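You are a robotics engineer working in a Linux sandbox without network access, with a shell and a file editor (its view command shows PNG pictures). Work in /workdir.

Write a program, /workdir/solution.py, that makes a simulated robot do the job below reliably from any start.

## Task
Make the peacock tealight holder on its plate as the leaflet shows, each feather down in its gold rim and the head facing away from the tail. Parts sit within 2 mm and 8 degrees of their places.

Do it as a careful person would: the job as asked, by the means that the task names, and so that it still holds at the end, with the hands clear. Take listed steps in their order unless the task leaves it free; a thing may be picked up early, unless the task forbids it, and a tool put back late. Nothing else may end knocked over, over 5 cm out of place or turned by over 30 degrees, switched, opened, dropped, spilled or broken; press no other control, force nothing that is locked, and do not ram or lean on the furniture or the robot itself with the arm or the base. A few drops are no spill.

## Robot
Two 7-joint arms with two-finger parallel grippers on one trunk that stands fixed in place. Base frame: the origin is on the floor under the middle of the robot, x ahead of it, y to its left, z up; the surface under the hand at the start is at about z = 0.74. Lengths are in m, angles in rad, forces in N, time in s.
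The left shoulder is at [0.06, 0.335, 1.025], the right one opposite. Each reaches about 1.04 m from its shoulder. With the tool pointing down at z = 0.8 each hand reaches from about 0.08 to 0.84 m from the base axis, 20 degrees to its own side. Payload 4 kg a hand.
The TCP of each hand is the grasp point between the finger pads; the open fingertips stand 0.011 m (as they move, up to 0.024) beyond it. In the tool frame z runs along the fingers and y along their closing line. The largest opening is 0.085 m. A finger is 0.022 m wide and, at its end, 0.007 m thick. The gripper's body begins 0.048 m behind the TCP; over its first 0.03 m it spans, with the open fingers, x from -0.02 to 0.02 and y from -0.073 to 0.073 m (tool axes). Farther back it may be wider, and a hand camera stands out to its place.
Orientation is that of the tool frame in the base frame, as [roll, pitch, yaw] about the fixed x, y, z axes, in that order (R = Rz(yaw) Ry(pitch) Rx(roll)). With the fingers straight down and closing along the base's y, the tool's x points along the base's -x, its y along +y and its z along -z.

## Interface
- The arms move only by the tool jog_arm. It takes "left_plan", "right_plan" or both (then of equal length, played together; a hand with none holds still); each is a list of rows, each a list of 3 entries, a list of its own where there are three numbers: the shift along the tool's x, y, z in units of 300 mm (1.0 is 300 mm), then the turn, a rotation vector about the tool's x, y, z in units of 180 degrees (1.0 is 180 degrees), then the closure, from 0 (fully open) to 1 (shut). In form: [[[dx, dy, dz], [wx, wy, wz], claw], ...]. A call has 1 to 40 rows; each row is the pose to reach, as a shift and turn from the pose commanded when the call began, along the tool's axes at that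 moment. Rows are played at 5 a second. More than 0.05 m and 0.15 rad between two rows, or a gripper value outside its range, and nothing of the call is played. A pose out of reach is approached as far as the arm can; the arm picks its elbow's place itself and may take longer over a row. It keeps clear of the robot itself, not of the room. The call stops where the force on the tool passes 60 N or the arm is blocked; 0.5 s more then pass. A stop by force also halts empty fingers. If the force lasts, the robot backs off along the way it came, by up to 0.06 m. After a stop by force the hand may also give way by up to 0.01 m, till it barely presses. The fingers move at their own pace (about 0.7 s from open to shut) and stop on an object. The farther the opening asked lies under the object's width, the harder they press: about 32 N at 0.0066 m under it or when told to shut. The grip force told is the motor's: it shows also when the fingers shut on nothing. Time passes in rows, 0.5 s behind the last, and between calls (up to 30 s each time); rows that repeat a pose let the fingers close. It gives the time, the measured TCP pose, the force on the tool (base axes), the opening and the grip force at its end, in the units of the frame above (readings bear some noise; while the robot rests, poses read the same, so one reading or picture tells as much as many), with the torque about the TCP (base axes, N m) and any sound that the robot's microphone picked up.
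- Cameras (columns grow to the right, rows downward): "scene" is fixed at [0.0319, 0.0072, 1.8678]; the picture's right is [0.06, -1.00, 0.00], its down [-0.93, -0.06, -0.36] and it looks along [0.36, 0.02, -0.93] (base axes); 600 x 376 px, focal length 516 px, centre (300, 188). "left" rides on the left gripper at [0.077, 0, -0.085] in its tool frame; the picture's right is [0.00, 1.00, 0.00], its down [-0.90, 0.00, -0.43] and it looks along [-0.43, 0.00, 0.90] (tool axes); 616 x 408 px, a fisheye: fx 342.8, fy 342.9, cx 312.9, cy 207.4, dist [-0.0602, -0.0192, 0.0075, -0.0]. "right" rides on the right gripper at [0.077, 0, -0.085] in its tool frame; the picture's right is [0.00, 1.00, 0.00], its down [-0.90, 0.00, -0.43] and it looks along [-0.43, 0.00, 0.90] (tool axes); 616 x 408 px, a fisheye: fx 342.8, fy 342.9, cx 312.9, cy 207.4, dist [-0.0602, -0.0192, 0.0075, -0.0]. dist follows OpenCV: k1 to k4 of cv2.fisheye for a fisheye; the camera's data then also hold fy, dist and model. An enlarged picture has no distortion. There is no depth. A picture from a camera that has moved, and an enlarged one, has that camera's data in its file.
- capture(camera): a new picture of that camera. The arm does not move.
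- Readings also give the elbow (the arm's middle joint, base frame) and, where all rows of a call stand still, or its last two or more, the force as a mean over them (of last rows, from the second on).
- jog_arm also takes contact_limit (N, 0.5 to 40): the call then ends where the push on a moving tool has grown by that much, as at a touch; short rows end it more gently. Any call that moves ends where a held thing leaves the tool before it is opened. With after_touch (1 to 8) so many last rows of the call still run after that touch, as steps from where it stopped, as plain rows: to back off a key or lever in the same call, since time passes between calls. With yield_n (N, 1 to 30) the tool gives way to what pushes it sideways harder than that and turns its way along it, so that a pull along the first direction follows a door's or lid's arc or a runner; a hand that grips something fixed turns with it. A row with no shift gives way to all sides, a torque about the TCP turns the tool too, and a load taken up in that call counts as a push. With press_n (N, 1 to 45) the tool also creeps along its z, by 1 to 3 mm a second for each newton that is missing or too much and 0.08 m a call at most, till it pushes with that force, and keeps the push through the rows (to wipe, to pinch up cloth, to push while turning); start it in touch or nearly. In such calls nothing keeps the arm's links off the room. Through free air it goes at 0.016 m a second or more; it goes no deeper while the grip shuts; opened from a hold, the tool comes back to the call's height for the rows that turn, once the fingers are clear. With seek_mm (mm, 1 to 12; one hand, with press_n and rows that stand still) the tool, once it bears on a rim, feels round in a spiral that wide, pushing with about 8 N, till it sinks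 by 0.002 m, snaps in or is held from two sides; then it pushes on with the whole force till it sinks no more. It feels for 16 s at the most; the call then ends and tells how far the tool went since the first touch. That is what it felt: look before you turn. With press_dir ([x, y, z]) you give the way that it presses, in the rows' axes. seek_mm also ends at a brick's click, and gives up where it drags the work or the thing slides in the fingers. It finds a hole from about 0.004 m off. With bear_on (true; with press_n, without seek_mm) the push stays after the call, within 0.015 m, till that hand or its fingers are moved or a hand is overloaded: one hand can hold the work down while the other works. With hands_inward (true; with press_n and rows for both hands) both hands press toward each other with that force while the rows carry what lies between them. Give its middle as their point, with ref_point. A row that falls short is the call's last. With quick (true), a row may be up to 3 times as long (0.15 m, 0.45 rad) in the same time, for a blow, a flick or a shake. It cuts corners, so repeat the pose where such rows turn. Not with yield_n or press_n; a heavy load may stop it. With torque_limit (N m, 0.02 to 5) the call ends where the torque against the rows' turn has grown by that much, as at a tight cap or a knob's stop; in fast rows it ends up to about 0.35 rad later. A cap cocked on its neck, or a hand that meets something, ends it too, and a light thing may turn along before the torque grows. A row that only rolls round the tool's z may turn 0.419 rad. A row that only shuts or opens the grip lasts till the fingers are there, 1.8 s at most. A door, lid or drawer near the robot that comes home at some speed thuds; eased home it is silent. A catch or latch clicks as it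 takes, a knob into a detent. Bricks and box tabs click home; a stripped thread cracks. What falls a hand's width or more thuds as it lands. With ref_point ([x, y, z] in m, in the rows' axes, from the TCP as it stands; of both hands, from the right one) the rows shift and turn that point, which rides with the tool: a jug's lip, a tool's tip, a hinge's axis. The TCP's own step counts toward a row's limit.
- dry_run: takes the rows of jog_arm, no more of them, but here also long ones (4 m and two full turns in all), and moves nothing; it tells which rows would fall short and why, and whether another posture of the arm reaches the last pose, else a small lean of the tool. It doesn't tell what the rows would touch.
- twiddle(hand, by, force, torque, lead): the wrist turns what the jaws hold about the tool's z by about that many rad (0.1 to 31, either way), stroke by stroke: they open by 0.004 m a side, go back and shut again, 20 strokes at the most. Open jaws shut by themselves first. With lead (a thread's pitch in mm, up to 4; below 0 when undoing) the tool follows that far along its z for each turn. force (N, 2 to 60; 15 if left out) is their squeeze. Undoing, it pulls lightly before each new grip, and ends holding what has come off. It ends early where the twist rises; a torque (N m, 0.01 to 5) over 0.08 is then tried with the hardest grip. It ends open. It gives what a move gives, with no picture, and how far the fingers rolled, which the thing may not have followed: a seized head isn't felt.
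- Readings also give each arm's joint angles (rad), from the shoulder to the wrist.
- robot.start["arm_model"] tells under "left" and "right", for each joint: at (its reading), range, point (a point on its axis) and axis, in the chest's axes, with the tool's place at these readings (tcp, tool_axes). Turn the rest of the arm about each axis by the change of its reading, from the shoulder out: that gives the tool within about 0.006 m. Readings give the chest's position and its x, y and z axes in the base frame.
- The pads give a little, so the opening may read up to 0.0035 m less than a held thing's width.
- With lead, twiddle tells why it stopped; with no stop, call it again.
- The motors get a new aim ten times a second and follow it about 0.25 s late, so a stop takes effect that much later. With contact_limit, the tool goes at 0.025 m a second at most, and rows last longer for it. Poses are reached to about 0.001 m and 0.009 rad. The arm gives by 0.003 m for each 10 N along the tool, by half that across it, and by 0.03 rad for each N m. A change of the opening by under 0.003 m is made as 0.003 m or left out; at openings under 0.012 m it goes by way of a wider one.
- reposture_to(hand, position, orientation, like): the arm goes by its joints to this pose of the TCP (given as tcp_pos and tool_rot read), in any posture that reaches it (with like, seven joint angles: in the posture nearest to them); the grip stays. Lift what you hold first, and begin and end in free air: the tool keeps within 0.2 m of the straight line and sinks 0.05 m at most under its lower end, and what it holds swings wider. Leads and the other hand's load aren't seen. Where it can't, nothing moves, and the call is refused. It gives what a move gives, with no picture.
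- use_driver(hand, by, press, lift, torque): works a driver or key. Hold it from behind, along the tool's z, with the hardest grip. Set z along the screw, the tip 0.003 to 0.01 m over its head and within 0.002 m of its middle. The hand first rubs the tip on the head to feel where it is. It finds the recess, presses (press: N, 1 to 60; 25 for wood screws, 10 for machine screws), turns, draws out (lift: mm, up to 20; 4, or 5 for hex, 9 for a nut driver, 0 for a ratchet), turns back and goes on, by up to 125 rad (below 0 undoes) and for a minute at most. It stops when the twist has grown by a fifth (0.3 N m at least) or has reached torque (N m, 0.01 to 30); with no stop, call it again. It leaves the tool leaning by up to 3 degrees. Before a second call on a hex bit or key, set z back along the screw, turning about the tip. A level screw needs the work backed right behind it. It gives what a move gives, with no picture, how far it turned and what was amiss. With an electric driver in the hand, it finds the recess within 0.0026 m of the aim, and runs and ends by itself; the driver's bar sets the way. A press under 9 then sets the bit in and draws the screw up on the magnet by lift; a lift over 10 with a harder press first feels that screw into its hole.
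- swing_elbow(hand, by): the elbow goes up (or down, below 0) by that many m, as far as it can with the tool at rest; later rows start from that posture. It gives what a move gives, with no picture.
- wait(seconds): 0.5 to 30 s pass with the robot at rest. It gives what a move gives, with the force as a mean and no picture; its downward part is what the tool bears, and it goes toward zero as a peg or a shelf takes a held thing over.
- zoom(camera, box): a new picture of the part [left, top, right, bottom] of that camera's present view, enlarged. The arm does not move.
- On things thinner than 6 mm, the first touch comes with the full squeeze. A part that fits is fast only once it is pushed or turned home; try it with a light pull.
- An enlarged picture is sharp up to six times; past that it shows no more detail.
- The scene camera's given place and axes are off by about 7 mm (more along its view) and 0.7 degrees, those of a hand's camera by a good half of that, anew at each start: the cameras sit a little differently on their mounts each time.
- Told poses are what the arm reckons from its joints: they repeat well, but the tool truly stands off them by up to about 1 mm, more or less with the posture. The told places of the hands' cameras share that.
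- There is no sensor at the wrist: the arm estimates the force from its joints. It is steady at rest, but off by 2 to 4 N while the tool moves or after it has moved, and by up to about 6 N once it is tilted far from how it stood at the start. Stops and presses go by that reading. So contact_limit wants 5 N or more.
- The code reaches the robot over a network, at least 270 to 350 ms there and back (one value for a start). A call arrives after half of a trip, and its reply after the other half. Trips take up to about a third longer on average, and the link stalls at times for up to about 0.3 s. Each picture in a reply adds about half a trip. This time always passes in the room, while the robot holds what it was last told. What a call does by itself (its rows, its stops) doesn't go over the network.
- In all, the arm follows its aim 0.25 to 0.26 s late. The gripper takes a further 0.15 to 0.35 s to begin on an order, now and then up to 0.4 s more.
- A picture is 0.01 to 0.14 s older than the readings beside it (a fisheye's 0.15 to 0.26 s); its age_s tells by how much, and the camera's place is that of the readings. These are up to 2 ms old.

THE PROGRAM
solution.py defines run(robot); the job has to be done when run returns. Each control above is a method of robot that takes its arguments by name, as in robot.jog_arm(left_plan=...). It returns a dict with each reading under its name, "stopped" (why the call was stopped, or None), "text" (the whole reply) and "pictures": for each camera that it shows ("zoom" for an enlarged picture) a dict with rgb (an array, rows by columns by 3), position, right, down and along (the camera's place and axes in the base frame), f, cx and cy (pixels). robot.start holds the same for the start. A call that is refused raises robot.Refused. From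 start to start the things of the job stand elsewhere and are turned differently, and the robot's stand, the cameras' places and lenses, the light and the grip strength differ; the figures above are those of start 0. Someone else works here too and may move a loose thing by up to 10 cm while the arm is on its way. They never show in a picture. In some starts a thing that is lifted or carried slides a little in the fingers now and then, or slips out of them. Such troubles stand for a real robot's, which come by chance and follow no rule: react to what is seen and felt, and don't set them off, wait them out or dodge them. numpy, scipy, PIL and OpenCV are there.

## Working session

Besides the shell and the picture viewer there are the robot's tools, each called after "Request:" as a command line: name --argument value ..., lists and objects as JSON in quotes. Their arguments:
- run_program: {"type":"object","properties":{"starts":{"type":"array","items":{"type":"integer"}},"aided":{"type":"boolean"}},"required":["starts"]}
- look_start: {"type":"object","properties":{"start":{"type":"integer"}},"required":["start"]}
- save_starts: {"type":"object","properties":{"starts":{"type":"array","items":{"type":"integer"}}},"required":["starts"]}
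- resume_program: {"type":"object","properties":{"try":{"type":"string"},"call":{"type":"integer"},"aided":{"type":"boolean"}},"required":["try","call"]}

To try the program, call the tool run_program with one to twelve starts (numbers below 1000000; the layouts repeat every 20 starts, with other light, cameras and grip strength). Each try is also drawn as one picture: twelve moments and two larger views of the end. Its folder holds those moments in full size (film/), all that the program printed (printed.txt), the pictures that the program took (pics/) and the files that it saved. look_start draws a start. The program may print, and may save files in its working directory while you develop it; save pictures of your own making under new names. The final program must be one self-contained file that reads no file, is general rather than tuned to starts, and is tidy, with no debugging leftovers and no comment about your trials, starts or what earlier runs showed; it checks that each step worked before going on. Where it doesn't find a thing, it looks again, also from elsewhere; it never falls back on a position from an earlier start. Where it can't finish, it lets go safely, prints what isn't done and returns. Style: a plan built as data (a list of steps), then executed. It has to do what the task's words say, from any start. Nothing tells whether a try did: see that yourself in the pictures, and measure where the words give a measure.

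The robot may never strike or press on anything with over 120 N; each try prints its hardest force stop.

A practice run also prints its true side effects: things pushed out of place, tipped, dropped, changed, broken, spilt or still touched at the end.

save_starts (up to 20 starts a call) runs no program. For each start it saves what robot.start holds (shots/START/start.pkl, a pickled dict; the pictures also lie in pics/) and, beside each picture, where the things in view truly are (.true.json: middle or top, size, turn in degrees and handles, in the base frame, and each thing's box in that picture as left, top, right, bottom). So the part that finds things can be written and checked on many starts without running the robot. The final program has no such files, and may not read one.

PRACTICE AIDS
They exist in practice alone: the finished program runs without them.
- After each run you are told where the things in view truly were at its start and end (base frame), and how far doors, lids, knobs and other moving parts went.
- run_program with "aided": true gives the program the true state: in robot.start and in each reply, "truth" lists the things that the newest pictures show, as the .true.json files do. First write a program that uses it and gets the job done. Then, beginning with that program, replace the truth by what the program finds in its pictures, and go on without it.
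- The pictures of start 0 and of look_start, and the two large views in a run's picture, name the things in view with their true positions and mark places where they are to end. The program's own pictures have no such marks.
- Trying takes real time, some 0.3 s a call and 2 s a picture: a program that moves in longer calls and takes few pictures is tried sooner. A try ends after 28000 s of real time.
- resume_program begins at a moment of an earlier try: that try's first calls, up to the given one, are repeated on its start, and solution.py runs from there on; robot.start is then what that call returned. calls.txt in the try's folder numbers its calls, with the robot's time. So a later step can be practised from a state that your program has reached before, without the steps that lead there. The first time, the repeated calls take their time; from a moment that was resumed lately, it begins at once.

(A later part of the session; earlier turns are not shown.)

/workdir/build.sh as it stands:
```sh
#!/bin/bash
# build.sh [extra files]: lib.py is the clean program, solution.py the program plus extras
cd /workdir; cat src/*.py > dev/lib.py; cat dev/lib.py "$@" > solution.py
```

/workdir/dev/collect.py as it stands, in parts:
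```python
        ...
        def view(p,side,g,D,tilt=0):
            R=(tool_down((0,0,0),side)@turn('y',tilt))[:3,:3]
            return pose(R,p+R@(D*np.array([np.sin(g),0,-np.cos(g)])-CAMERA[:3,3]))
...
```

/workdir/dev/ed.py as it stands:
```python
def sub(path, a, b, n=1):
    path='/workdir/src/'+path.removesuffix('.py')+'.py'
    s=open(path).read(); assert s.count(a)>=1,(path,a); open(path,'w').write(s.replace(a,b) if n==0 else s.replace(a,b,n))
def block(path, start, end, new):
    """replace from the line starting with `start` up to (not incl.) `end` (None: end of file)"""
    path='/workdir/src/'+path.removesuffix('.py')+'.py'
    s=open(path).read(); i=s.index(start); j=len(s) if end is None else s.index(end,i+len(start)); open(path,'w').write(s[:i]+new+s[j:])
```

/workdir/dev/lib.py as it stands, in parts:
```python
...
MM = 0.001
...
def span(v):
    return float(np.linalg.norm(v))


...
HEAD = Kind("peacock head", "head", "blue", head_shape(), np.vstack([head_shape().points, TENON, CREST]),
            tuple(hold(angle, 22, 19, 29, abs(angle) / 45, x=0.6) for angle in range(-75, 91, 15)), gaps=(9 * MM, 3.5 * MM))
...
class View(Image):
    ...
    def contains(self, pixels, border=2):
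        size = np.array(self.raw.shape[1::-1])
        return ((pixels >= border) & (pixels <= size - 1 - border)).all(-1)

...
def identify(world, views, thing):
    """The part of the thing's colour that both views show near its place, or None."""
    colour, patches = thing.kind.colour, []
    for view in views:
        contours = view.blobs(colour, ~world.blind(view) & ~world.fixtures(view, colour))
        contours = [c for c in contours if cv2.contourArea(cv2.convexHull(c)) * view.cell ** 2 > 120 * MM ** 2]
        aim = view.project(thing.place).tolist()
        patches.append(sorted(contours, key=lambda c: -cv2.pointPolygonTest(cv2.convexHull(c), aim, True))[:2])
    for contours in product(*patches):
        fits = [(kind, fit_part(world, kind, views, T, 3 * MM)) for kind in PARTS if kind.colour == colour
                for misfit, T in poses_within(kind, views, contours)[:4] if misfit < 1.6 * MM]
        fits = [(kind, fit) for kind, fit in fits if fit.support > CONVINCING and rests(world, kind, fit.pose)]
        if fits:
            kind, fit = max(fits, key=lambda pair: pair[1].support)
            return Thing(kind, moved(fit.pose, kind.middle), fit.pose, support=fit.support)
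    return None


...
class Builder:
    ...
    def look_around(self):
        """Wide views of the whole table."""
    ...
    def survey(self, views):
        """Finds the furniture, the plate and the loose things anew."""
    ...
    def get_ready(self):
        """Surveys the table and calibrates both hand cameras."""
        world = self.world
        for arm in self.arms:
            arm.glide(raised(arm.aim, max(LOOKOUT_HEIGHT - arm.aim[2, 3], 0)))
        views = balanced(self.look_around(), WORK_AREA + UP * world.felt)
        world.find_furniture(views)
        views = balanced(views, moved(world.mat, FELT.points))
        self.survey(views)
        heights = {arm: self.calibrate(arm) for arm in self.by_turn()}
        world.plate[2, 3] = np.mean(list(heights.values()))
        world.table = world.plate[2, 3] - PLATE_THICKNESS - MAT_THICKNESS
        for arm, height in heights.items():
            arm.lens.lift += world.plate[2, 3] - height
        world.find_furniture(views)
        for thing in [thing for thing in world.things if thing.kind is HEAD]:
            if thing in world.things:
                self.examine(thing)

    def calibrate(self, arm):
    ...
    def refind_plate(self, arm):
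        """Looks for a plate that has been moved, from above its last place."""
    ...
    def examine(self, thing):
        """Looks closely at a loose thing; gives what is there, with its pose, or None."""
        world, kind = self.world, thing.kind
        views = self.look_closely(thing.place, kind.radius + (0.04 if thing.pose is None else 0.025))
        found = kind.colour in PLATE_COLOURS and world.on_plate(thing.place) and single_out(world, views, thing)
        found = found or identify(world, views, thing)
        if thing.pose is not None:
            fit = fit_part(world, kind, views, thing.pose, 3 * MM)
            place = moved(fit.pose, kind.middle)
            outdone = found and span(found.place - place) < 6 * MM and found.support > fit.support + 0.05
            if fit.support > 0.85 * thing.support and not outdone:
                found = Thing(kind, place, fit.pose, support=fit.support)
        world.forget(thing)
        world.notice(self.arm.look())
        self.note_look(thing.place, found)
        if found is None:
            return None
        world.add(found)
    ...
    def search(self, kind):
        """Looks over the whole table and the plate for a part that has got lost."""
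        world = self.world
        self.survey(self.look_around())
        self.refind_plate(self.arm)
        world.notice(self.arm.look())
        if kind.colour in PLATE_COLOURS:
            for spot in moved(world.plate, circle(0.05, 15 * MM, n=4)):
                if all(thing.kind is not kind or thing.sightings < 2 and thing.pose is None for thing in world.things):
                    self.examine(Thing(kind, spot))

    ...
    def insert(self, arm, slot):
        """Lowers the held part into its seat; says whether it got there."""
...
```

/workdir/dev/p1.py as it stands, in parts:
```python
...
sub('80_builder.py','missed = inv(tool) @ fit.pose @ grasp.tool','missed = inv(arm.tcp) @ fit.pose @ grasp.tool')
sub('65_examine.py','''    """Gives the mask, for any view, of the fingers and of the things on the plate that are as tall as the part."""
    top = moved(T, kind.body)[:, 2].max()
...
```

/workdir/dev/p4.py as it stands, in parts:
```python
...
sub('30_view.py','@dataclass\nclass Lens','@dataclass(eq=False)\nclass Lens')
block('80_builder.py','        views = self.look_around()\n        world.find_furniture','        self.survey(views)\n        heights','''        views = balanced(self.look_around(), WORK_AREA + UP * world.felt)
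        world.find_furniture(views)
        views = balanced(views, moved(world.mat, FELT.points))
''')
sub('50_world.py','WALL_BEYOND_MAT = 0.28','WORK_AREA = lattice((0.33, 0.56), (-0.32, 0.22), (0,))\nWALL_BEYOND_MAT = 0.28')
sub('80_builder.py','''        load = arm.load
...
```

```bash
cd /workdir/dev && cat > e.py <<'EOF'
from ed import *
sub('65_examine.py', '''"""The part of the thing's colour that both views show near its place, or None."""''', '''"""The part of the thing's colour that both views show whole near its place, or None."""''')
sub('65_examine.py', """        contours = [c for c in contours if cv2.contourArea(cv2.convexHull(c)) * view.cell ** 2 > 120 * MM ** 2]
""", """        contours = [c for c in contours
                    if view.contains(c).all() and cv2.contourArea(cv2.convexHull(c)) * view.cell ** 2 > 120 * MM ** 2]
""")
sub('80_builder.py', """        for thing in [thing for thing in world.things if thing.kind is HEAD]:
            if thing in world.things:
                self.examine(thing)
""", """        for _ in range(4):      # the head is the one tall thing, and wide views misplace it
            heads = [thing for thing in world.things if thing.kind is HEAD and thing.pose is None]
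            if heads:
                self.examine(max(heads, key=lambda thing: thing.sightings))
""")
sub('80_builder.py', "span(found.place - place) < 6 * MM and found.support", "span(found.place - place) < found.kind.radius / 2 and found.support")
sub('80_builder.py', """        self.survey(self.look_around())
        self.refind_plate(self.arm)
""", """        views = self.look_around()
        world.things = [thing for thing in world.things if thing.kind.colour != kind.colour]
        self.survey(views)
        self.refind_plate(self.arm)
""")
EOF
PYTHONPATH=$PYTHONPATH:. python e.py; cd ..; ./build.sh dev/trace.py; python -c "
import sys; sys.path.insert(0,'dev')
import lib
for k in lib.PARTS: print(k.name, k.radius*1000)"; grep -n "head" runs/054_start316/trace.txt | cut -c1-250; grep -n -B3 -A12 "tealight s0.51" runs/051_start347/trace.txt | cut -c1-230 | head -60
```

```text
small green feather 12.723600119463045
large teal feather 18.392661580097645
large blue feather 18.392661580097645
purple bangle 31.40063693621517
gold bangle 31.40063693621517
candle cup 24.633767474748968
tealight 20.615528128088304
peacock head 41.8649744308197
17:      peacock head [ 635.9 -543.8  747. ] s0.80 n1
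20:      peacock head [ 603.3 -472.3  758. ] s0.80 n3
26:[  58    179] examine right peacock head [ 635.9 -543.8  747. ] s0.80 n1 -> large blue feather [ 595.3 -475.8  784.8  133.9   74.7 -102. ] s0.52 n1 mid [ 591.7 -472.5  778.2] TRUE peacock head [ 593. -471.  791.] yaw107 tilt0 
225:[ 499    997] examine right large blue feather [ 595.3 -475.8  784.8  133.9   74.7 -102. ] s0.52 n1 -> peacock head [ 590.3 -471.3  751.4    0.    -0.    18.3] s0.75 n1 mid [ 593.2 -470.4  792. ] TRUE peacock head [ 593. -471.  791.] yaw107 tilt0
226:[ 504   1006] examine right peacock head [787.1  60.4 747.4] s0.80 n5 -> large blue feather [ 791.3   63.3  740.4   -0.     0.  -123.9] s1.00 n1 mid [788.1  58.6 746.1] TRUE large blue f [787.  58. 746.] yaw56 tilt0 
336:[ 740   1449] examine right peacock head [ 590.3 -471.3  751.4    0.    -0.    18.3] s0.75 n6 -> peacock head [ 590.  -471.4  751.4   -0.    -0.    18.8] s0.77 n1 mid [ 593.  -470.4  792.3] TRUE peacock head [ 593. -471.  791.] yaw107 tilt0 
338:[ 747   1467] measure_load s0.97 d[0.4 0. ] yaw0.1 mid [2.4 0.  3.8] TRUE peacock head [1.6 0.2 4. ] yaw91 tilt0 
340:[ 750   1473] measure_load s0.88 d[-0.1 -0.1] yaw-0.0 mid [ 2.3 -0.1  3.8] TRUE peacock head [2.  0.8 4.6] yaw91 tilt0 
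342:[ 752   1475] measure_load s0.76 d[-0.  -0.2] yaw0.0 mid [ 2.4 -0.2  3.8] TRUE peacock head [2.  0.5 4.4] yaw91 tilt0 
347:[ 760   1489] inspect peacock head in its socket: True [-0.3  0.1  0.  -0.  -0.  -2.8] 0.51 0.37 0.68 0.53 0.51 0.40 TRUE peacock head [ 2.9 -0.5 39.6] yaw91 tilt0 
348:[ 760   1489] attempt ==== peacock head in its socket True (3.7s)
```

```bash
cd /workdir/dev && cat > e.py <<'EOF'
from ed import *
sub('80_builder.py', "        for _ in range(4):      # the head is", "        for _ in range(6):      # the head is")
EOF
PYTHONPATH=$PYTHONPATH:. python e.py; cd ..; ./build.sh dev/trace.py; cat dev/judge.py
```

```text
"""judge.py: true end places (mm x y z, degrees; in the order of the reply) measured against the plate"""
import sys,numpy as np
N='plate purple gold purple cup tealight head teal blue teal blue teal blue teal green green'.split()
for line in sys.stdin:
    s,rest=line.split(':'); T=[np.array(t.split(),float) for t in rest.split(';')]; assert len(T)==16
    tail=np.radians(T[0][3]+90); d=lambda a:np.array([np.cos(a),np.sin(a)]); post=T[0][:2]-17.5*d(tail); out=[]
    for n,t in zip(N[1:],T[1:]):
        if n in('green','teal','blue'):
            c=[(post+(62.3 if n=='green' else 98.3)*d(tail+np.radians(g)),np.degrees(tail)+g,769,g) for g in {'green':(-76,-38,0,38,76),'teal':(-90,-30,30,90),'blue':(-60,0,60)}[n]]
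        elif n=='head': c=[(post-66*d(tail),T[0][3],803,0)]
        else: c=[(post,t[3],z,z) for z in {'purple':(768,788),'gold':(778,),'cup':(794,),'tealight':(806,)}[n]]
        out.append(min((np.hypot(np.linalg.norm(t[:2]-q),t[2]-z),abs((t[3]-y+180)%360-180),n,g) for q,y,z,g in c))
    a,b=max(out),max(out,key=lambda o:o[1])
    print(s,f'worst {a[0]:.1f} mm ({a[2]}), {b[1]:.0f} deg ({b[2]}), distinct places {len({o[2:] for o in out})}/15')
```

Request:
run_program --starts '[360,361,362,363,364,365,366,367,368,369,373,376]'

```text
start 360: the program ran to its end; ended at 1509 s after 704 calls; force stops 0; side effects: none; picture: runs/055_start360/film.png
truly, at the start (base frame, m): peacock plate middle [0.413, 0.025, 0.772], turned -90.0 degrees; purple silk bangle middle [0.254, -0.163, 0.756], turned 89.0 degrees; gold silk bangle middle [0.373, -0.188, 0.756], turned -2.0 degrees; purple silk bangle middle [0.497, -0.361, 0.745], turned -144.0 degrees; candle cup middle [0.235, -0.047, 0.757], turned -101.0 degrees; tealight middle [0.533, -0.16, 0.759], turned -172.0 degrees; peacock head middle [0.405, -0.365, 0.78], turned 1.0 degrees; large teal feather middle [0.459, 0.186, 0.757], turned -48.0 degrees; large blue feather middle [0.538, 0.264, 0.757], turned 10.0 degrees; large teal feather middle [0.28, 0.414, 0.746], turned -98.0 degrees; large blue feather middle [0.232, 0.014, 0.749], turned 94.0 degrees; large teal feather middle [0.336, 0.409, 0.746], turned 32.0 degrees; large blue feather middle [0.305, 0.329, 0.757], turned 123.0 degrees; large teal feather middle [0.347, 0.224, 0.757], turned 65.0 degrees; small green feather middle [0.255, 0.125, 0.757], turned -32.0 degrees; small green feather middle [0.223, 0.344, 0.746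], turned -113.0 degrees
truly, at the end (base frame, m): peacock plate middle [0.413, 0.025, 0.772], turned -90.0 degrees; purple silk bangle middle [0.395, 0.025, 0.768], turned 89.0 degrees; gold silk bangle middle [0.395, 0.026, 0.778], turned -1.0 degrees; purple silk bangle middle [0.395, 0.025, 0.788], turned -140.0 degrees; candle cup middle [0.394, 0.024, 0.794], turned -96.0 degrees; tealight middle [0.394, 0.024, 0.806], turned -171.0 degrees; peacock head middle [0.329, 0.025, 0.803], turned -90.0 degrees; large teal feather middle [0.48, -0.024, 0.769], turned -30.0 degrees; large blue feather middle [0.445, -0.06, 0.769], turned -60.0 degrees; large teal feather middle [0.395, 0.123, 0.769], turned 90.0 degrees; large blue feather middle [0.493, 0.025, 0.769], turned 0.0 degrees; large teal feather middle [0.48, 0.074, 0.769], turned 30.0 degrees; large blue feather middle [0.444, 0.11, 0.769], turned 59.0 degrees; large teal feather middle [0.395, -0.073, 0.769], turned -92.0 degrees; small green feather middle [0.41, -0.035, 0.769], turned -76.0 degrees; small green feather middle [0.41, 0.086, 0.769], turned 76.0 degrees
The peacock tealight holder is finished.
calls 704 sim 1509 cpu 87 real 1378

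start 361: the program did not end by itself; ended at 105 s after 34 calls; force stops 0; side effects: none; picture: runs/055_start361/film.png
truly, at the start (base frame, m): peacock plate middle [0.413, -0.175, 0.772], turned -90.0 degrees; purple silk bangle middle [0.242, -0.163, 0.754], turned 149.0 degrees; gold silk bangle middle [0.254, -0.282, 0.756], turned -10.0 degrees; purple silk bangle middle [0.451, -0.538, 0.752], turned 149.0 degrees; candle cup middle [0.339, -0.377, 0.761], turned -124.0 degrees; tealight middle [0.58, -0.436, 0.748], turned -164.0 degrees; peacock head middle [0.392, -0.45, 0.791], turned -142.0 degrees; large teal feather middle [0.532, 0.006, 0.757], turned 38.0 degrees; large blue feather middle [0.559, 0.069, 0.749], turned -110.0 degrees; large teal feather middle [0.488, 0.096, 0.757], turned -75.0 degrees; large blue feather middle [0.406, -0.006, 0.757], turned 142.0 degrees; large teal feather middle [0.423, 0.221, 0.746], turned -50.0 degrees; large blue feather middle [0.278, 0.222, 0.746], turned 111.0 degrees; large teal feather middle [0.266, -0.01, 0.757], turned 82.0 degrees; small green feather middle [0.339, 0.011, 0.757], turned 131.0 degrees; small green feather middle [0.34, 0.076, 0.757], turned 11.0 degrees
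truly, at the end (base frame, m): peacock plate middle [0.413, -0.175, 0.772], turned -90.0 degrees; purple silk bangle middle [0.242, -0.163, 0.754], turned 149.0 degrees; gold silk bangle middle [0.254, -0.282, 0.756], turned -10.0 degrees; purple silk bangle middle [0.451, -0.538, 0.752], turned 149.0 degrees; candle cup middle [0.339, -0.377, 0.761], turned -124.0 degrees; tealight middle [0.58, -0.436, 0.748], turned -164.0 degrees; peacock head middle [0.392, -0.45, 0.791], turned -142.0 degrees; large teal feather middle [0.532, 0.006, 0.757], turned 38.0 degrees; large blue feather middle [0.559, 0.069, 0.749], turned -110.0 degrees; large teal feather middle [0.488, 0.096, 0.757], turned -75.0 degrees; large blue feather middle [0.406, -0.006, 0.757], turned 142.0 degrees; large teal feather middle [0.423, 0.221, 0.746], turned -50.0 degrees; large blue feather middle [0.278, 0.222, 0.746], turned 111.0 degrees; large teal feather middle [0.266, -0.01, 0.757], turned 82.0 degrees; small green feather middle [0.339, 0.011, 0.757], turned 131.0 degrees; small green feather middle [0.34, 0.076, 0.757], turned 11.0 degrees

start 362: the program ran to its end; ended at 1398 s after 680 calls; force stops 0; side effects: none; picture: runs/055_start362/film.png
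truly, at the start (base frame, m): peacock plate middle [0.513, -0.025, 0.772], turned -90.0 degrees; purple silk bangle middle [0.354, -0.208, 0.756], turned 90.0 degrees; gold silk bangle middle [0.354, -0.325, 0.756], turned 33.0 degrees; purple silk bangle middle [0.495, -0.315, 0.756], turned -90.0 degrees; candle cup middle [0.507, -0.235, 0.761], turned 178.0 degrees; tealight middle [0.57, -0.241, 0.759], turned -122.0 degrees; peacock head middle [0.554, -0.388, 0.78], turned 57.0 degrees; large teal feather middle [0.594, 0.154, 0.757], turned -17.0 degrees; large blue feather middle [0.616, 0.224, 0.757], turned -74.0 degrees; large teal feather middle [0.507, 0.275, 0.757], turned -103.0 degrees; large blue feather middle [0.673, 0.278, 0.746], turned 62.0 degrees; large teal feather middle [0.426, 0.273, 0.757], turned -118.0 degrees; large blue feather middle [0.401, 0.369, 0.746], turned -141.0 degrees; large teal feather middle [0.453, 0.203, 0.757], turned 91.0 degrees; small green feather middle [0.336, 0.017, 0.746], turned -102.0 degrees; small green feather middle [0.354, -0.044, 0.757], turned -116.0 degrees
truly, at the end (base frame, m): peacock plate middle [0.513, -0.025, 0.772], turned -90.0 degrees; purple silk bangle middle [0.495, -0.025, 0.768], turned 92.0 degrees; gold silk bangle middle [0.495, -0.026, 0.778], turned 32.0 degrees; purple silk bangle middle [0.495, -0.025, 0.788], turned -90.0 degrees; candle cup middle [0.495, -0.025, 0.794], turned 178.0 degrees; tealight middle [0.495, -0.025, 0.806], turned -123.0 degrees; peacock head middle [0.429, -0.025, 0.803], turned -90.0 degrees; large teal feather middle [0.58, -0.074, 0.769], turned -30.0 degrees; large blue feather middle [0.544, -0.109, 0.769], turned -61.0 degrees; large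 teal feather middle [0.58, 0.024, 0.769], turned 30.0 degrees; large blue feather middle [0.593, -0.025, 0.769], turned 0.0 degrees; large teal feather middle [0.495, 0.073, 0.769], turned 90.0 degrees; large blue feather middle [0.544, 0.06, 0.769], turned 60.0 degrees; large teal feather middle [0.495, -0.123, 0.769], turned -91.0 degrees; small green feather middle [0.51, 0.035, 0.769], turned 76.0 degrees; small green feather middle [0.51, -0.085, 0.769], turned -76.0 degrees
the survey: the views of the plate do not agree
large blue feather in outer rim 2: the large blue feather has moved in the fingers
The peacock tealight holder is finished.
calls 680 sim 1398 cpu 92 real 1337

start 363: the program ran to its end; ended at 1281 s after 638 calls; force stops 0; side effects: none; picture: runs/055_start363/film.png
truly, at the start (base frame, m): peacock plate middle [0.513, -0.075, 0.772], turned -90.0 degrees; purple silk bangle middle [0.382, -0.299, 0.756], turned 29.0 degrees; gold silk bangle middle [0.374, -0.408, 0.756], turned 34.0 degrees; purple silk bangle middle [0.495, -0.365, 0.756], turned -90.0 degrees; candle cup middle [0.48, -0.282, 0.761], turned -123.0 degrees; tealight middle [0.652, -0.355, 0.755], turned -32.0 degrees; peacock head middle [0.546, -0.459, 0.78], turned 104.0 degrees; large teal feather middle [0.617, 0.123, 0.757], turned 0.0 degrees; large blue feather middle [0.553, 0.166, 0.757], turned -78.0 degrees; large teal feather middle [0.376, 0.3, 0.746], turned -51.0 degrees; large blue feather middle [0.376, -0.1, 0.757], turned 87.0 degrees; large teal feather middle [0.586, 0.311, 0.746], turned -13.0 degrees; large blue feather middle [0.505, 0.319, 0.746], turned 134.0 degrees; large teal feather middle [0.352, 0.146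, 0.757], turned 48.0 degrees; small green feather middle [0.322, 0.019, 0.746], turned -102.0 degrees; small green feather middle [0.415, 0.169, 0.757], turned -107.0 degrees
truly, at the end (base frame, m): peacock plate middle [0.512, -0.074, 0.772], turned -90.0 degrees; purple silk bangle middle [0.495, -0.075, 0.768], turned 28.0 degrees; gold silk bangle middle [0.495, -0.074, 0.778], turned 34.0 degrees; purple silk bangle middle [0.494, -0.075, 0.788], turned -89.0 degrees; candle cup middle [0.495, -0.074, 0.794], turned -123.0 degrees; tealight middle [0.495, -0.074, 0.806], turned -28.0 degrees; peacock head middle [0.429, -0.075, 0.803], turned -90.0 degrees; large teal feather middle [0.58, -0.123, 0.769], turned -31.0 degrees; large blue feather middle [0.593, -0.075, 0.769], turned -1.0 degrees; large teal feather middle [0.495, 0.023, 0.769], turned 88.0 degrees; large blue feather middle [0.544, -0.159, 0.769], turned -62.0 degrees; large teal feather middle [0.58, -0.026, 0.769], turned 31.0 degrees; large blue feather middle [0.544, 0.01, 0.769], turned 60.0 degrees; large teal feather middle [0.495, -0.172, 0.769], turned -90.0 degrees; small green feather middle [0.509, -0.015, 0.769], turned 76.0 degrees; small green feather middle [0.544, -0.112, 0.769], turned -38.0 degrees
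small green feather in inner rim 3: the small green feather is no longer where it was
large teal feather in outer rim 7: no grasp was found for the large teal feather
The peacock tealight holder is finished.
calls 638 sim 1281 cpu 82 real 1222

start 364: the program ran to its end; ended at 1396 s after 771 calls; force stops 0; side effects: none; picture: runs/055_start364/film.png
truly, at the start (base frame, m): peacock plate middle [0.463, -0.075, 0.772], turned -90.0 degrees; purple silk bangle middle [0.293, -0.157, 0.754], turned -177.0 degrees; gold silk bangle middle [0.296, -0.061, 0.756], turned -180.0 degrees; purple silk bangle middle [0.438, -0.471, 0.745], turned 114.0 degrees; candle cup middle [0.434, -0.286, 0.761], turned 87.0 degrees; tealight middle [0.525, -0.284, 0.759], turned -126.0 degrees; peacock head middle [0.537, -0.441, 0.78], turned -135.0 degrees; large teal feather middle [0.668, 0.169, 0.746], turned 137.0 degrees; large blue feather middle [0.544, 0.165, 0.757], turned 12.0 degrees; large teal feather middle [0.355, 0.289, 0.749], turned 168.0 degrees; large blue feather middle [0.454, 0.08, 0.757], turned 16.0 degrees; large teal feather middle [0.483, 0.288, 0.75], turned -43.0 degrees; large blue feather middle [0.404, 0.267, 0.757], turned 169.0 degrees; large teal feather middle [0.31, 0.082, 0.757], turned 3.0 degrees; small green feather middle [0.285, 0.196, 0.746], turned 53.0 degrees; small green feather middle [0.332, 0.166, 0.757], turned 19.0 degrees
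truly, at the end (base frame, m): peacock plate middle [0.463, -0.075, 0.772], turned -90.0 degrees; purple silk bangle middle [0.445, -0.076, 0.768], turned -173.0 degrees; gold silk bangle middle [0.444, -0.075, 0.778], turned -179.0 degrees; purple silk bangle middle [0.445, -0.075, 0.788], turned 114.0 degrees; candle cup middle [0.445, -0.075, 0.794], turned 87.0 degrees; tealight middle [0.445, -0.075, 0.806], turned -126.0 degrees; peacock head middle [0.379, -0.075, 0.803], turned -91.0 degrees; large teal feather middle [0.53, -0.124, 0.769], turned -31.0 degrees; large blue feather middle [0.543, -0.075, 0.769], turned 0.0 degrees; large teal feather middle [0.445, 0.023, 0.769], turned 90.0 degrees; large blue feather middle [0.495, -0.16, 0.769], turned -61.0 degrees; large teal feather middle [0.53, -0.025, 0.769], turned 30.0 degrees; large blue feather middle [0.494, 0.009, 0.769], turned 60.0 degrees; large teal feather middle [0.445, -0.173, 0.769], turned -89.0 degrees; small green feather middle [0.46, -0.015, 0.769], turned 76.0 degrees; small green feather middle [0.494, -0.113, 0.769], turned -38.0 degrees
The peacock tealight holder is finished.
calls 771 sim 1396 cpu 90 real 1257

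start 365: the program ran to its end; ended at 1575 s after 691 calls; force stops 0; side effects: none; picture: runs/055_start365/film.png
truly, at the start (base frame, m): peacock plate middle [0.513, -0.125, 0.772], turned -90.0 degrees; purple silk bangle middle [0.341, -0.324, 0.754], turned 34.0 degrees; gold silk bangle middle [0.386, -0.439, 0.756], turned 94.0 degrees; purple silk bangle middle [0.486, -0.455, 0.756], turned 93.0 degrees; candle cup middle [0.534, -0.31, 0.761], turned -84.0 degrees; tealight middle [0.602, -0.34, 0.759], turned -109.0 degrees; peacock head middle [0.515, -0.391, 0.791], turned -27.0 degrees; large teal feather middle [0.583, 0.055, 0.757], turned 123.0 degrees; large blue feather middle [0.734, 0.101, 0.746], turned 24.0 degrees; large teal feather middle [0.443, 0.272, 0.746], turned 13.0 degrees; large blue feather middle [0.628, 0.201, 0.757], turned 119.0 degrees; large teal feather middle [0.421, 0.197, 0.757], turned 148.0 degrees; large blue feather middle [0.587, 0.27, 0.746], turned -80.0 degrees; large teal feather middle [0.367, -0.011, 0.757], turned -175.0 degrees; small green feather middle [0.529, 0.078, 0.757], turned -41.0 degrees; small green feather middle [0.37, -0.09, 0.757], turned -132.0 degrees
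truly, at the end (base frame, m): peacock plate middle [0.513, -0.125, 0.772], turned -90.0 degrees; purple silk bangle middle [0.496, -0.126, 0.768], turned 31.0 degrees; gold silk bangle middle [0.496, -0.124, 0.778], turned 97.0 degrees; purple silk bangle middle [0.495, -0.125, 0.788], turned 95.0 degrees; candle cup middle [0.495, -0.125, 0.794], turned -84.0 degrees; tealight middle [0.495, -0.125, 0.806], turned -108.0 degrees; peacock head middle [0.429, -0.125, 0.803], turned -90.0 degrees; large teal feather middle [0.495, -0.223, 0.769], turned -90.0 degrees; large blue feather middle [0.593, -0.125, 0.769], turned 1.0 degrees; large teal feather middle [0.494, -0.027, 0.769], turned 90.0 degrees; large blue feather middle [0.544, -0.209, 0.769], turned -60.0 degrees; large teal feather middle [0.58, -0.075, 0.769], turned 30.0 degrees; large blue feather middle [0.544, -0.04, 0.769], turned 61.0 degrees; large teal feather middle [0.58, -0.173, 0.769], turned -30.0 degrees; small green feather middle [0.544, -0.163, 0.769], turned -37.0 degrees; small green feather middle [0.51, -0.185, 0.769], turned -76.0 degrees
The peacock tealight holder is finished.
calls 691 sim 1575 cpu 83 real 1392

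start 366: the program ran to its end; ended at 1262 s after 618 calls; force stops 0; side effects: none; picture: runs/055_start366/film.png
truly, at the start (base frame, m): peacock plate middle [0.513, 0.025, 0.772], turned -90.0 degrees; purple silk bangle middle [0.343, -0.12, 0.754], turned -176.0 degrees; gold silk bangle middle [0.344, -0.29, 0.755], turned -27.0 degrees; purple silk bangle middle [0.48, -0.301, 0.756], turned -180.0 degrees; candle cup middle [0.492, -0.152, 0.761], turned 81.0 degrees; tealight middle [0.591, -0.143, 0.759], turned 84.0 degrees; peacock head middle [0.588, -0.24, 0.791], turned 6.0 degrees; large teal feather middle [0.747, 0.251, 0.746], turned 46.0 degrees; large blue feather middle [0.622, 0.21, 0.757], turned -50.0 degrees; large teal feather middle [0.404, 0.409, 0.746], turned 30.0 degrees; large blue feather middle [0.618, 0.373, 0.757], turned -117.0 degrees; large teal feather middle [0.494, 0.325, 0.757], turned -121.0 degrees; large blue feather middle [0.437, 0.281, 0.757], turned 41.0 degrees; large teal feather middle [0.437, 0.193, 0.757], turned 172.0 degrees; small green feather middle [0.628, 0.324, 0.757], turned 85.0 degrees; small green feather middle [0.534, 0.225, 0.757], turned 167.0 degrees
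truly, at the end (base frame, m): peacock plate middle [0.513, 0.025, 0.772], turned -90.0 degrees; purple silk bangle middle [0.494, 0.025, 0.768], turned -177.0 degrees; gold silk bangle middle [0.495, 0.024, 0.778], turned -22.0 degrees; purple silk bangle middle [0.495, 0.025, 0.788], turned 179.0 degrees; candle cup middle [0.495, 0.025, 0.794], turned 81.0 degrees; tealight middle [0.495, 0.025, 0.806], turned 84.0 degrees; peacock head middle [0.429, 0.025, 0.803], turned -90.0 degrees; large teal feather middle [0.58, 0.074, 0.769], turned 31.0 degrees; large blue feather middle [0.593, 0.025, 0.769], turned 0.0 degrees; large teal feather middle [0.494, 0.123, 0.769], turned 90.0 degrees; large blue feather middle [0.544, 0.11, 0.769], turned 60.0 degrees; large teal feather middle [0.58, -0.025, 0.769], turned -30.0 degrees; large blue feather middle [0.544, -0.06, 0.769], turned -60.0 degrees; large teal feather middle [0.495, -0.073, 0.769], turned -90.0 degrees; small green feather middle [0.544, 0.063, 0.769], turned 38.0 degrees; small green feather middle [0.544, -0.014, 0.769], turned -38.0 degrees
small green feather in inner rim 1: the small green feather is no longer where it was
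The peacock tealight holder is finished.
calls 618 sim 1262 cpu 77 real 1204

start 367: the program ran to its end; ended at 1570 s after 749 calls; force stops 0; side effects: none; picture: runs/055_start367/film.png
truly, at the start (base frame, m): peacock plate middle [0.513, -0.025, 0.772], turned -90.0 degrees; purple silk bangle middle [0.357, -0.02, 0.756], turned 89.0 degrees; gold silk bangle middle [0.379, -0.374, 0.756], turned 48.0 degrees; purple silk bangle middle [0.53, -0.294, 0.756], turned 5.0 degrees; candle cup middle [0.359, -0.234, 0.761], turned 101.0 degrees; tealight middle [0.627, -0.223, 0.759], turned -38.0 degrees; peacock head middle [0.574, -0.388, 0.78], turned 14.0 degrees; large teal feather middle [0.577, 0.141, 0.757], turned -161.0 degrees; large blue feather middle [0.638, 0.157, 0.757], turned -99.0 degrees; large teal feather middle [0.511, 0.318, 0.757], turned -65.0 degrees; large blue feather middle [0.338, 0.061, 0.752], turned -34.0 degrees; large teal feather middle [0.578, 0.32, 0.757], turned 155.0 degrees; large blue feather middle [0.441, 0.252, 0.757], turned -153.0 degrees; large teal feather middle [0.332, 0.115, 0.757], turned -179.0 degrees; small green feather middle [0.403, 0.143, 0.757], turned -10.0 degrees; small green feather middle [0.491, 0.213, 0.757], turned 20.0 degrees
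truly, at the end (base frame, m): peacock plate middle [0.513, -0.025, 0.772], turned -90.0 degrees; purple silk bangle middle [0.494, -0.024, 0.768], turned 89.0 degrees; gold silk bangle middle [0.494, -0.024, 0.778], turned 49.0 degrees; purple silk bangle middle [0.495, -0.025, 0.788], turned 8.0 degrees; candle cup middle [0.495, -0.024, 0.794], turned 102.0 degrees; tealight middle [0.494, -0.024, 0.806], turned -37.0 degrees; peacock head middle [0.429, -0.025, 0.803], turned -90.0 degrees; large teal feather middle [0.495, -0.122, 0.769], turned -91.0 degrees; large blue feather middle [0.593, -0.024, 0.769], turned 0.0 degrees; large teal feather middle [0.495, 0.074, 0.769], turned 90.0 degrees; large blue feather middle [0.544, -0.11, 0.769], turned -59.0 degrees; large teal feather middle [0.58, 0.024, 0.769], turned 30.0 degrees; large blue feather middle [0.544, 0.061, 0.769], turned 60.0 degrees; large teal feather middle [0.58, -0.074, 0.769], turned -30.0 degrees; small green feather middle [0.544, -0.063, 0.769], turned -38.0 degrees; small green feather middle [0.558, -0.025, 0.769], turned 0.0 degrees
The peacock tealight holder is finished.
calls 749 sim 1570 cpu 92 real 1424

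start 368: the program ran to its end; ended at 1675 s after 774 calls; force stops 0; side effects: none; picture: runs/055_start368/film.png
truly, at the start (base frame, m): peacock plate middle [0.513, -0.125, 0.772], turned -90.0 degrees; purple silk bangle middle [0.339, -0.321, 0.753], turned 95.0 degrees; gold silk bangle middle [0.425, -0.397, 0.756], turned 97.0 degrees; purple silk bangle middle [0.536, -0.402, 0.756], turned -94.0 degrees; candle cup middle [0.473, -0.316, 0.761], turned -137.0 degrees; tealight middle [0.68, -0.395, 0.748], turned -7.0 degrees; peacock head middle [0.528, -0.484, 0.78], turned 108.0 degrees; large teal feather middle [0.637, 0.028, 0.757], turned -171.0 degrees; large blue feather middle [0.609, 0.135, 0.757], turned 179.0 degrees; large teal feather middle [0.559, 0.166, 0.757], turned -75.0 degrees; large blue feather middle [0.36, -0.146, 0.757], turned -107.0 degrees; large teal feather middle [0.536, 0.234, 0.75], turned -163.0 degrees; large blue feather middle [0.387, 0.269, 0.746], turned -165.0 degrees; large teal feather middle [0.42, 0.081, 0.757], turned -24.0 degrees; small green feather middle [0.523, 0.086, 0.757], turned -11.0 degrees; small green feather middle [0.463, 0.101, 0.757], turned -81.0 degrees
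truly, at the end (base frame, m): peacock plate middle [0.513, -0.125, 0.772], turned -90.0 degrees; purple silk bangle middle [0.495, -0.125, 0.788], turned 95.0 degrees; gold silk bangle middle [0.494, -0.124, 0.778], turned 114.0 degrees; purple silk bangle middle [0.496, -0.124, 0.768], turned -99.0 degrees; candle cup middle [0.496, -0.125, 0.794], turned -137.0 degrees; tealight middle [0.496, -0.125, 0.806], turned -8.0 degrees; peacock head middle [0.43, -0.124, 0.803], turned -90.0 degrees; large teal feather middle [0.495, -0.223, 0.769], turned -90.0 degrees; large blue feather middle [0.544, -0.209, 0.769], turned -61.0 degrees; large teal feather middle [0.58, -0.076, 0.769], turned 30.0 degrees; large blue feather middle [0.544, -0.039, 0.769], turned 60.0 degrees; large teal feather middle [0.496, -0.027, 0.769], turned 90.0 degrees; large blue feather middle [0.593, -0.125, 0.769], turned 0.0 degrees; large teal feather middle [0.581, -0.174, 0.769], turned -30.0 degrees; small green feather middle [0.511, -0.185, 0.769], turned -76.0 degrees; small green feather middle [0.545, -0.163, 0.769], turned -39.0 degrees
the survey: the views of the plate do not agree
small green feather in inner rim 4: the small green feather slipped out of the fingers
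The peacock tealight holder is finished.
calls 774 sim 1675 cpu 95 real 1555

start 369: the program ran to its end; ended at 1510 s after 669 calls; force stops 0; side effects: none; picture: runs/055_start369/film.png
truly, at the start (base frame, m): peacock plate middle [0.463, 0.025, 0.772], turned -90.0 degrees; purple silk bangle middle [0.291, -0.002, 0.754], turned 173.0 degrees; gold silk bangle middle [0.292, -0.322, 0.751], turned -54.0 degrees; purple silk bangle middle [0.418, -0.266, 0.756], turned -107.0 degrees; candle cup middle [0.478, -0.174, 0.761], turned -84.0 degrees; tealight middle [0.617, -0.227, 0.748], turned 117.0 degrees; peacock head middle [0.54, -0.303, 0.791], turned 26.0 degrees; large teal feather middle [0.65, 0.28, 0.746], turned 78.0 degrees; large blue feather middle [0.579, 0.266, 0.757], turned 139.0 degrees; large teal feather middle [0.533, 0.404, 0.746], turned -133.0 degrees; large blue feather middle [0.331, 0.246, 0.757], turned 140.0 degrees; large teal feather middle [0.374, 0.326, 0.757], turned -71.0 degrees; large blue feather middle [0.49, 0.337, 0.757], turned -30.0 degrees; large teal feather middle [0.478, 0.271, 0.757], turned -35.0 degrees; small green feather middle [0.588, 0.328, 0.757], turned -97.0 degrees; small green feather middle [0.381, 0.268, 0.757], turned -155.0 degrees
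truly, at the end (base frame, m): peacock plate middle [0.463, 0.025, 0.772], turned -90.0 degrees; purple silk bangle middle [0.445, 0.025, 0.768], turned 171.0 degrees; gold silk bangle middle [0.445, 0.025, 0.778], turned -56.0 degrees; purple silk bangle middle [0.445, 0.025, 0.788], turned -106.0 degrees; candle cup middle [0.446, 0.025, 0.794], turned -84.0 degrees; tealight middle [0.446, 0.025, 0.806], turned 117.0 degrees; peacock head middle [0.379, 0.025, 0.803], turned -89.0 degrees; large teal feather middle [0.53, -0.024, 0.769], turned -31.0 degrees; large blue feather middle [0.495, -0.06, 0.769], turned -60.0 degrees; large teal feather middle [0.445, 0.123, 0.769], turned 90.0 degrees; large blue feather middle [0.543, 0.025, 0.769], turned -1.0 degrees; large teal feather middle [0.53, 0.073, 0.769], turned 30.0 degrees; large blue feather middle [0.494, 0.11, 0.769], turned 60.0 degrees; large teal feather middle [0.445, -0.074, 0.769], turned -90.0 degrees; small green feather middle [0.494, -0.013, 0.769], turned -37.0 degrees; small green feather middle [0.46, -0.035, 0.769], turned -76.0 degrees
The peacock tealight holder is finished.
calls 669 sim 1510 cpu 84 real 1405

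start 373: the program ran to its end; ended at 1366 s after 666 calls; force stops 0; side effects: none; picture: runs/055_start373/film.png
truly, at the start (base frame, m): peacock plate middle [0.463, -0.075, 0.772], turned -90.0 degrees; purple silk bangle middle [0.291, -0.199, 0.754], turned -72.0 degrees; gold silk bangle middle [0.318, -0.382, 0.756], turned 158.0 degrees; purple silk bangle middle [0.452, -0.417, 0.756], turned -49.0 degrees; candle cup middle [0.598, -0.432, 0.757], turned 85.0 degrees; tealight middle [0.573, -0.244, 0.759], turned -96.0 degrees; peacock head middle [0.544, -0.385, 0.791], turned 174.0 degrees; large teal feather middle [0.601, 0.175, 0.753], turned -178.0 degrees; large blue feather middle [0.54, 0.097, 0.757], turned -27.0 degrees; large teal feather middle [0.483, 0.288, 0.751], turned 79.0 degrees; large blue feather middle [0.456, 0.087, 0.757], turned -149.0 degrees; large teal feather middle [0.392, 0.323, 0.746], turned 163.0 degrees; large blue feather middle [0.533, 0.281, 0.753], turned -122.0 degrees; large teal feather middle [0.33, 0.096, 0.757], turned -103.0 degrees; small green feather middle [0.385, 0.155, 0.757], turned 48.0 degrees; small green feather middle [0.406, 0.101, 0.757], turned 23.0 degrees
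truly, at the end (base frame, m): peacock plate middle [0.463, -0.075, 0.772], turned -90.0 degrees; purple silk bangle middle [0.444, -0.074, 0.768], turned -43.0 degrees; gold silk bangle middle [0.445, -0.076, 0.778], turned 156.0 degrees; purple silk bangle middle [0.445, -0.075, 0.788], turned -48.0 degrees; candle cup middle [0.444, -0.075, 0.794], turned 85.0 degrees; tealight middle [0.445, -0.075, 0.806], turned -96.0 degrees; peacock head middle [0.379, -0.074, 0.803], turned -90.0 degrees; large teal feather middle [0.445, -0.172, 0.769], turned -91.0 degrees; large blue feather middle [0.543, -0.075, 0.769], turned -1.0 degrees; large teal feather middle [0.53, -0.026, 0.769], turned 29.0 degrees; large blue feather middle [0.494, -0.159, 0.769], turned -60.0 degrees; large teal feather middle [0.445, 0.024, 0.769], turned 90.0 degrees; large blue feather middle [0.494, 0.01, 0.769], turned 60.0 degrees; large teal feather middle [0.531, -0.124, 0.769], turned -30.0 degrees; small green feather middle [0.494, -0.037, 0.769], turned 39.0 degrees; small green feather middle [0.507, -0.075, 0.769], turned 0.0 degrees
purple bangle number 1 on the post: the purple bangle has moved in the fingers
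gold bangle number 2 on the post: the gold bangle has moved in the fingers
The peacock tealight holder is finished.
calls 666 sim 1366 cpu 87 real 1358

start 376: the program ran to its end; ended at 1812 s after 890 calls; force stops 0; side effects: none; picture: runs/055_start376/film.png
truly, at the start (base frame, m): peacock plate middle [0.579, -0.177, 0.772], turned 94.0 degrees; purple silk bangle middle [0.396, -0.375, 0.756], turned 129.0 degrees; gold silk bangle middle [0.456, -0.494, 0.756], turned 49.0 degrees; purple silk bangle middle [0.577, -0.567, 0.745], turned 29.0 degrees; candle cup middle [0.545, -0.37, 0.761], turned -90.0 degrees; tealight middle [0.656, -0.407, 0.759], turned 25.0 degrees; peacock head middle [0.593, -0.471, 0.791], turned 107.0 degrees; large teal feather middle [0.644, 0.004, 0.757], turned -17.0 degrees; large blue feather middle [0.787, 0.058, 0.746], turned 56.0 degrees; large teal feather middle [0.592, 0.227, 0.746], turned 9.0 degrees; large blue feather middle [0.417, -0.089, 0.757], turned 7.0 degrees; large teal feather middle [0.639, 0.199, 0.746], turned 155.0 degrees; large blue feather middle [0.536, 0.127, 0.757], turned -153.0 degrees; large teal feather middle [0.462, 0.059, 0.757], turned -92.0 degrees; small green feather middle [0.415, -0.048, 0.757], turned -169.0 degrees; small green feather middle [0.419, -0.17, 0.757], turned 126.0 degrees
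truly, at the end (base frame, m): peacock plate middle [0.578, -0.177, 0.772], turned 94.0 degrees; purple silk bangle middle [0.595, -0.176, 0.768], turned -179.0 degrees; gold silk bangle middle [0.595, -0.177, 0.778], turned 78.0 degrees; purple silk bangle middle [0.595, -0.176, 0.788], turned 28.0 degrees; candle cup middle [0.596, -0.176, 0.794], turned -90.0 degrees; tealight middle [0.596, -0.176, 0.806], turned 26.0 degrees; peacock head middle [0.661, -0.172, 0.803], turned 94.0 degrees; large teal feather middle [0.589, -0.078, 0.769], turned 95.0 degrees; large blue feather middle [0.552, -0.264, 0.769], turned -116.0 degrees; large teal feather middle [0.603, -0.274, 0.769], turned -86.0 degrees; large blue feather middle [0.541, -0.094, 0.769], turned 124.0 degrees; large teal feather middle [0.514, -0.231, 0.769], turned -144.0 degrees; large blue feather middle [0.497, -0.183, 0.769], turned -176.0 degrees; large teal feather middle [0.508, -0.133, 0.769], turned 154.0 degrees; small green feather middle [0.577, -0.117, 0.769], turned 107.0 degrees; small green feather middle [0.544, -0.142, 0.769], turned 147.0 degrees
small green feather in inner rim 2: the small green feather has moved in the fingers
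small green feather in inner rim 3: the small green feather slipped out of the fingers
large teal feather in outer rim 7: the large teal feather has moved in the fingers
The peacock tealight holder is finished.
calls 890 sim 1812 cpu 104 real 1669
```

```bash
cd /workdir && ls -la runs/055_start361 runs/055_start361/pics | head -70; echo ---; cat runs/055_start361/printed.txt; echo ---; tail -12 runs/055_start361/calls.txt | cut -c1-300; echo ---; cat runs/055_start361/trace.txt 2>/dev/null | tail -20 | cut -c1-220; md5sum solution.py runs/055_start361/solution.py
```

```text
runs/055_start361:
total 1832
drwxr-xr-x   4 agent agent    4096 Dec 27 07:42 .
drwxr-xr-x 210 agent agent   12288 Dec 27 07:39 ..
-rw-r--r--   1 agent agent     644 Jan  1  1970 calls.txt
drwxr-xr-x   2 agent agent    4096 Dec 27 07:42 film
-rw-r--r--   1 agent agent 1721725 Jan  1  1970 film.png
drwxr-xr-x   2 agent agent    4096 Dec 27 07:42 pics
-rw-r--r--   1 agent agent       0 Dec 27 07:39 printed.txt
-rw-r--r--   1 agent agent  122463 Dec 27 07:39 solution.py

runs/055_start361/pics:
total 8692
drwxr-xr-x 2 agent agent   4096 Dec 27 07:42 .
drwxr-xr-x 4 agent agent   4096 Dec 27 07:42 ..
-rw-r--r-- 1 agent agent    269 Jan  1  1970 000_left.json
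-rw-r--r-- 1 agent agent 342078 Jan  1  1970 000_left.png
-rw-r--r-- 1 agent agent    271 Jan  1  1970 000_right.json
-rw-r--r-- 1 agent agent 343733 Jan  1  1970 000_right.png
-rw-r--r-- 1 agent agent    198 Jan  1  1970 000_scene.json
-rw-r--r-- 1 agent agent 344424 Jan  1  1970 000_scene.png
-rw-r--r-- 1 agent agent    198 Jan  1  1970 008_zoom.json
-rw-r--r-- 1 agent agent 487299 Jan  1  1970 008_zoom.png
-rw-r--r-- 1 agent agent    197 Jan  1  1970 010_zoom.json
-rw-r--r-- 1 agent agent 487364 Jan  1  1970 010_zoom.png
-rw-r--r-- 1 agent agent    196 Jan  1  1970 013_zoom.json
-rw-r--r-- 1 agent agent 530734 Jan  1  1970 013_zoom.png
-rw-r--r-- 1 agent agent    195 Jan  1  1970 015_zoom.json
-rw-r--r-- 1 agent agent 477646 Jan  1  1970 015_zoom.png
-rw-r--r-- 1 agent agent    198 Jan  1  1970 020_zoom.json
-rw-r--r-- 1 agent agent 450490 Jan  1  1970 020_zoom.png
-rw-r--r-- 1 agent agent    194 Jan  1  1970 022_zoom.json
-rw-r--r-- 1 agent agent 497651 Jan  1  1970 022_zoom.png
-rw-r--r-- 1 agent agent    198 Jan  1  1970 025_zoom.json
-rw-r--r-- 1 agent agent 528085 Jan  1  1970 025_zoom.png
-rw-r--r-- 1 agent agent    198 Jan  1  1970 027_zoom.json
-rw-r--r-- 1 agent agent 467437 Jan  1  1970 027_zoom.png
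-rw-r--r-- 1 agent agent    199 Jan  1  1970 030_zoom.json
-rw-r--r-- 1 agent agent 536254 Jan  1  1970 030_zoom.png
-rw-r--r-- 1 agent agent    200 Jan  1  1970 032_zoom.json
-rw-r--r-- 1 agent agent 562598 Jan  1  1970 032_zoom.png
-rw-r--r-- 1 agent agent    197 Jan  1  1970 035_zoom.json
-rw-r--r-- 1 agent agent 534755 Jan  1  1970 035_zoom.png
-rw-r--r-- 1 agent agent    197 Jan  1  1970 037_zoom.json
-rw-r--r-- 1 agent agent 539153 Jan  1  1970 037_zoom.png
-rw-r--r-- 1 agent agent    200 Jan  1  1970 040_zoom.json
-rw-r--r-- 1 agent agent 571875 Jan  1  1970 040_zoom.png
-rw-r--r-- 1 agent agent    200 Jan  1  1970 042_zoom.json
-rw-r--r-- 1 agent agent 533388 Jan  1  1970 042_zoom.png
-rw-r--r-- 1 agent agent    199 Jan  1  1970 043_zoom.json
-rw-r--r-- 1 agent agent 555255 Jan  1  1970 043_zoom.png
---
---
23 74.3 s zoom
24 76.7 s reposture_to
25 77.0 s zoom
26 81.2 s reposture_to
27 81.6 s zoom
28 84.3 s reposture_to
29 84.6 s zoom
30 101.3 s reposture_to
31 101.6 s zoom
32 103.9 s reposture_to
33 104.2 s zoom
34 104.8 s zoom
---
e63be868e8f5946e934e89d184266410  solution.py
e63be868e8f5946e934e89d184266410  runs/055_start361/solution.py
```

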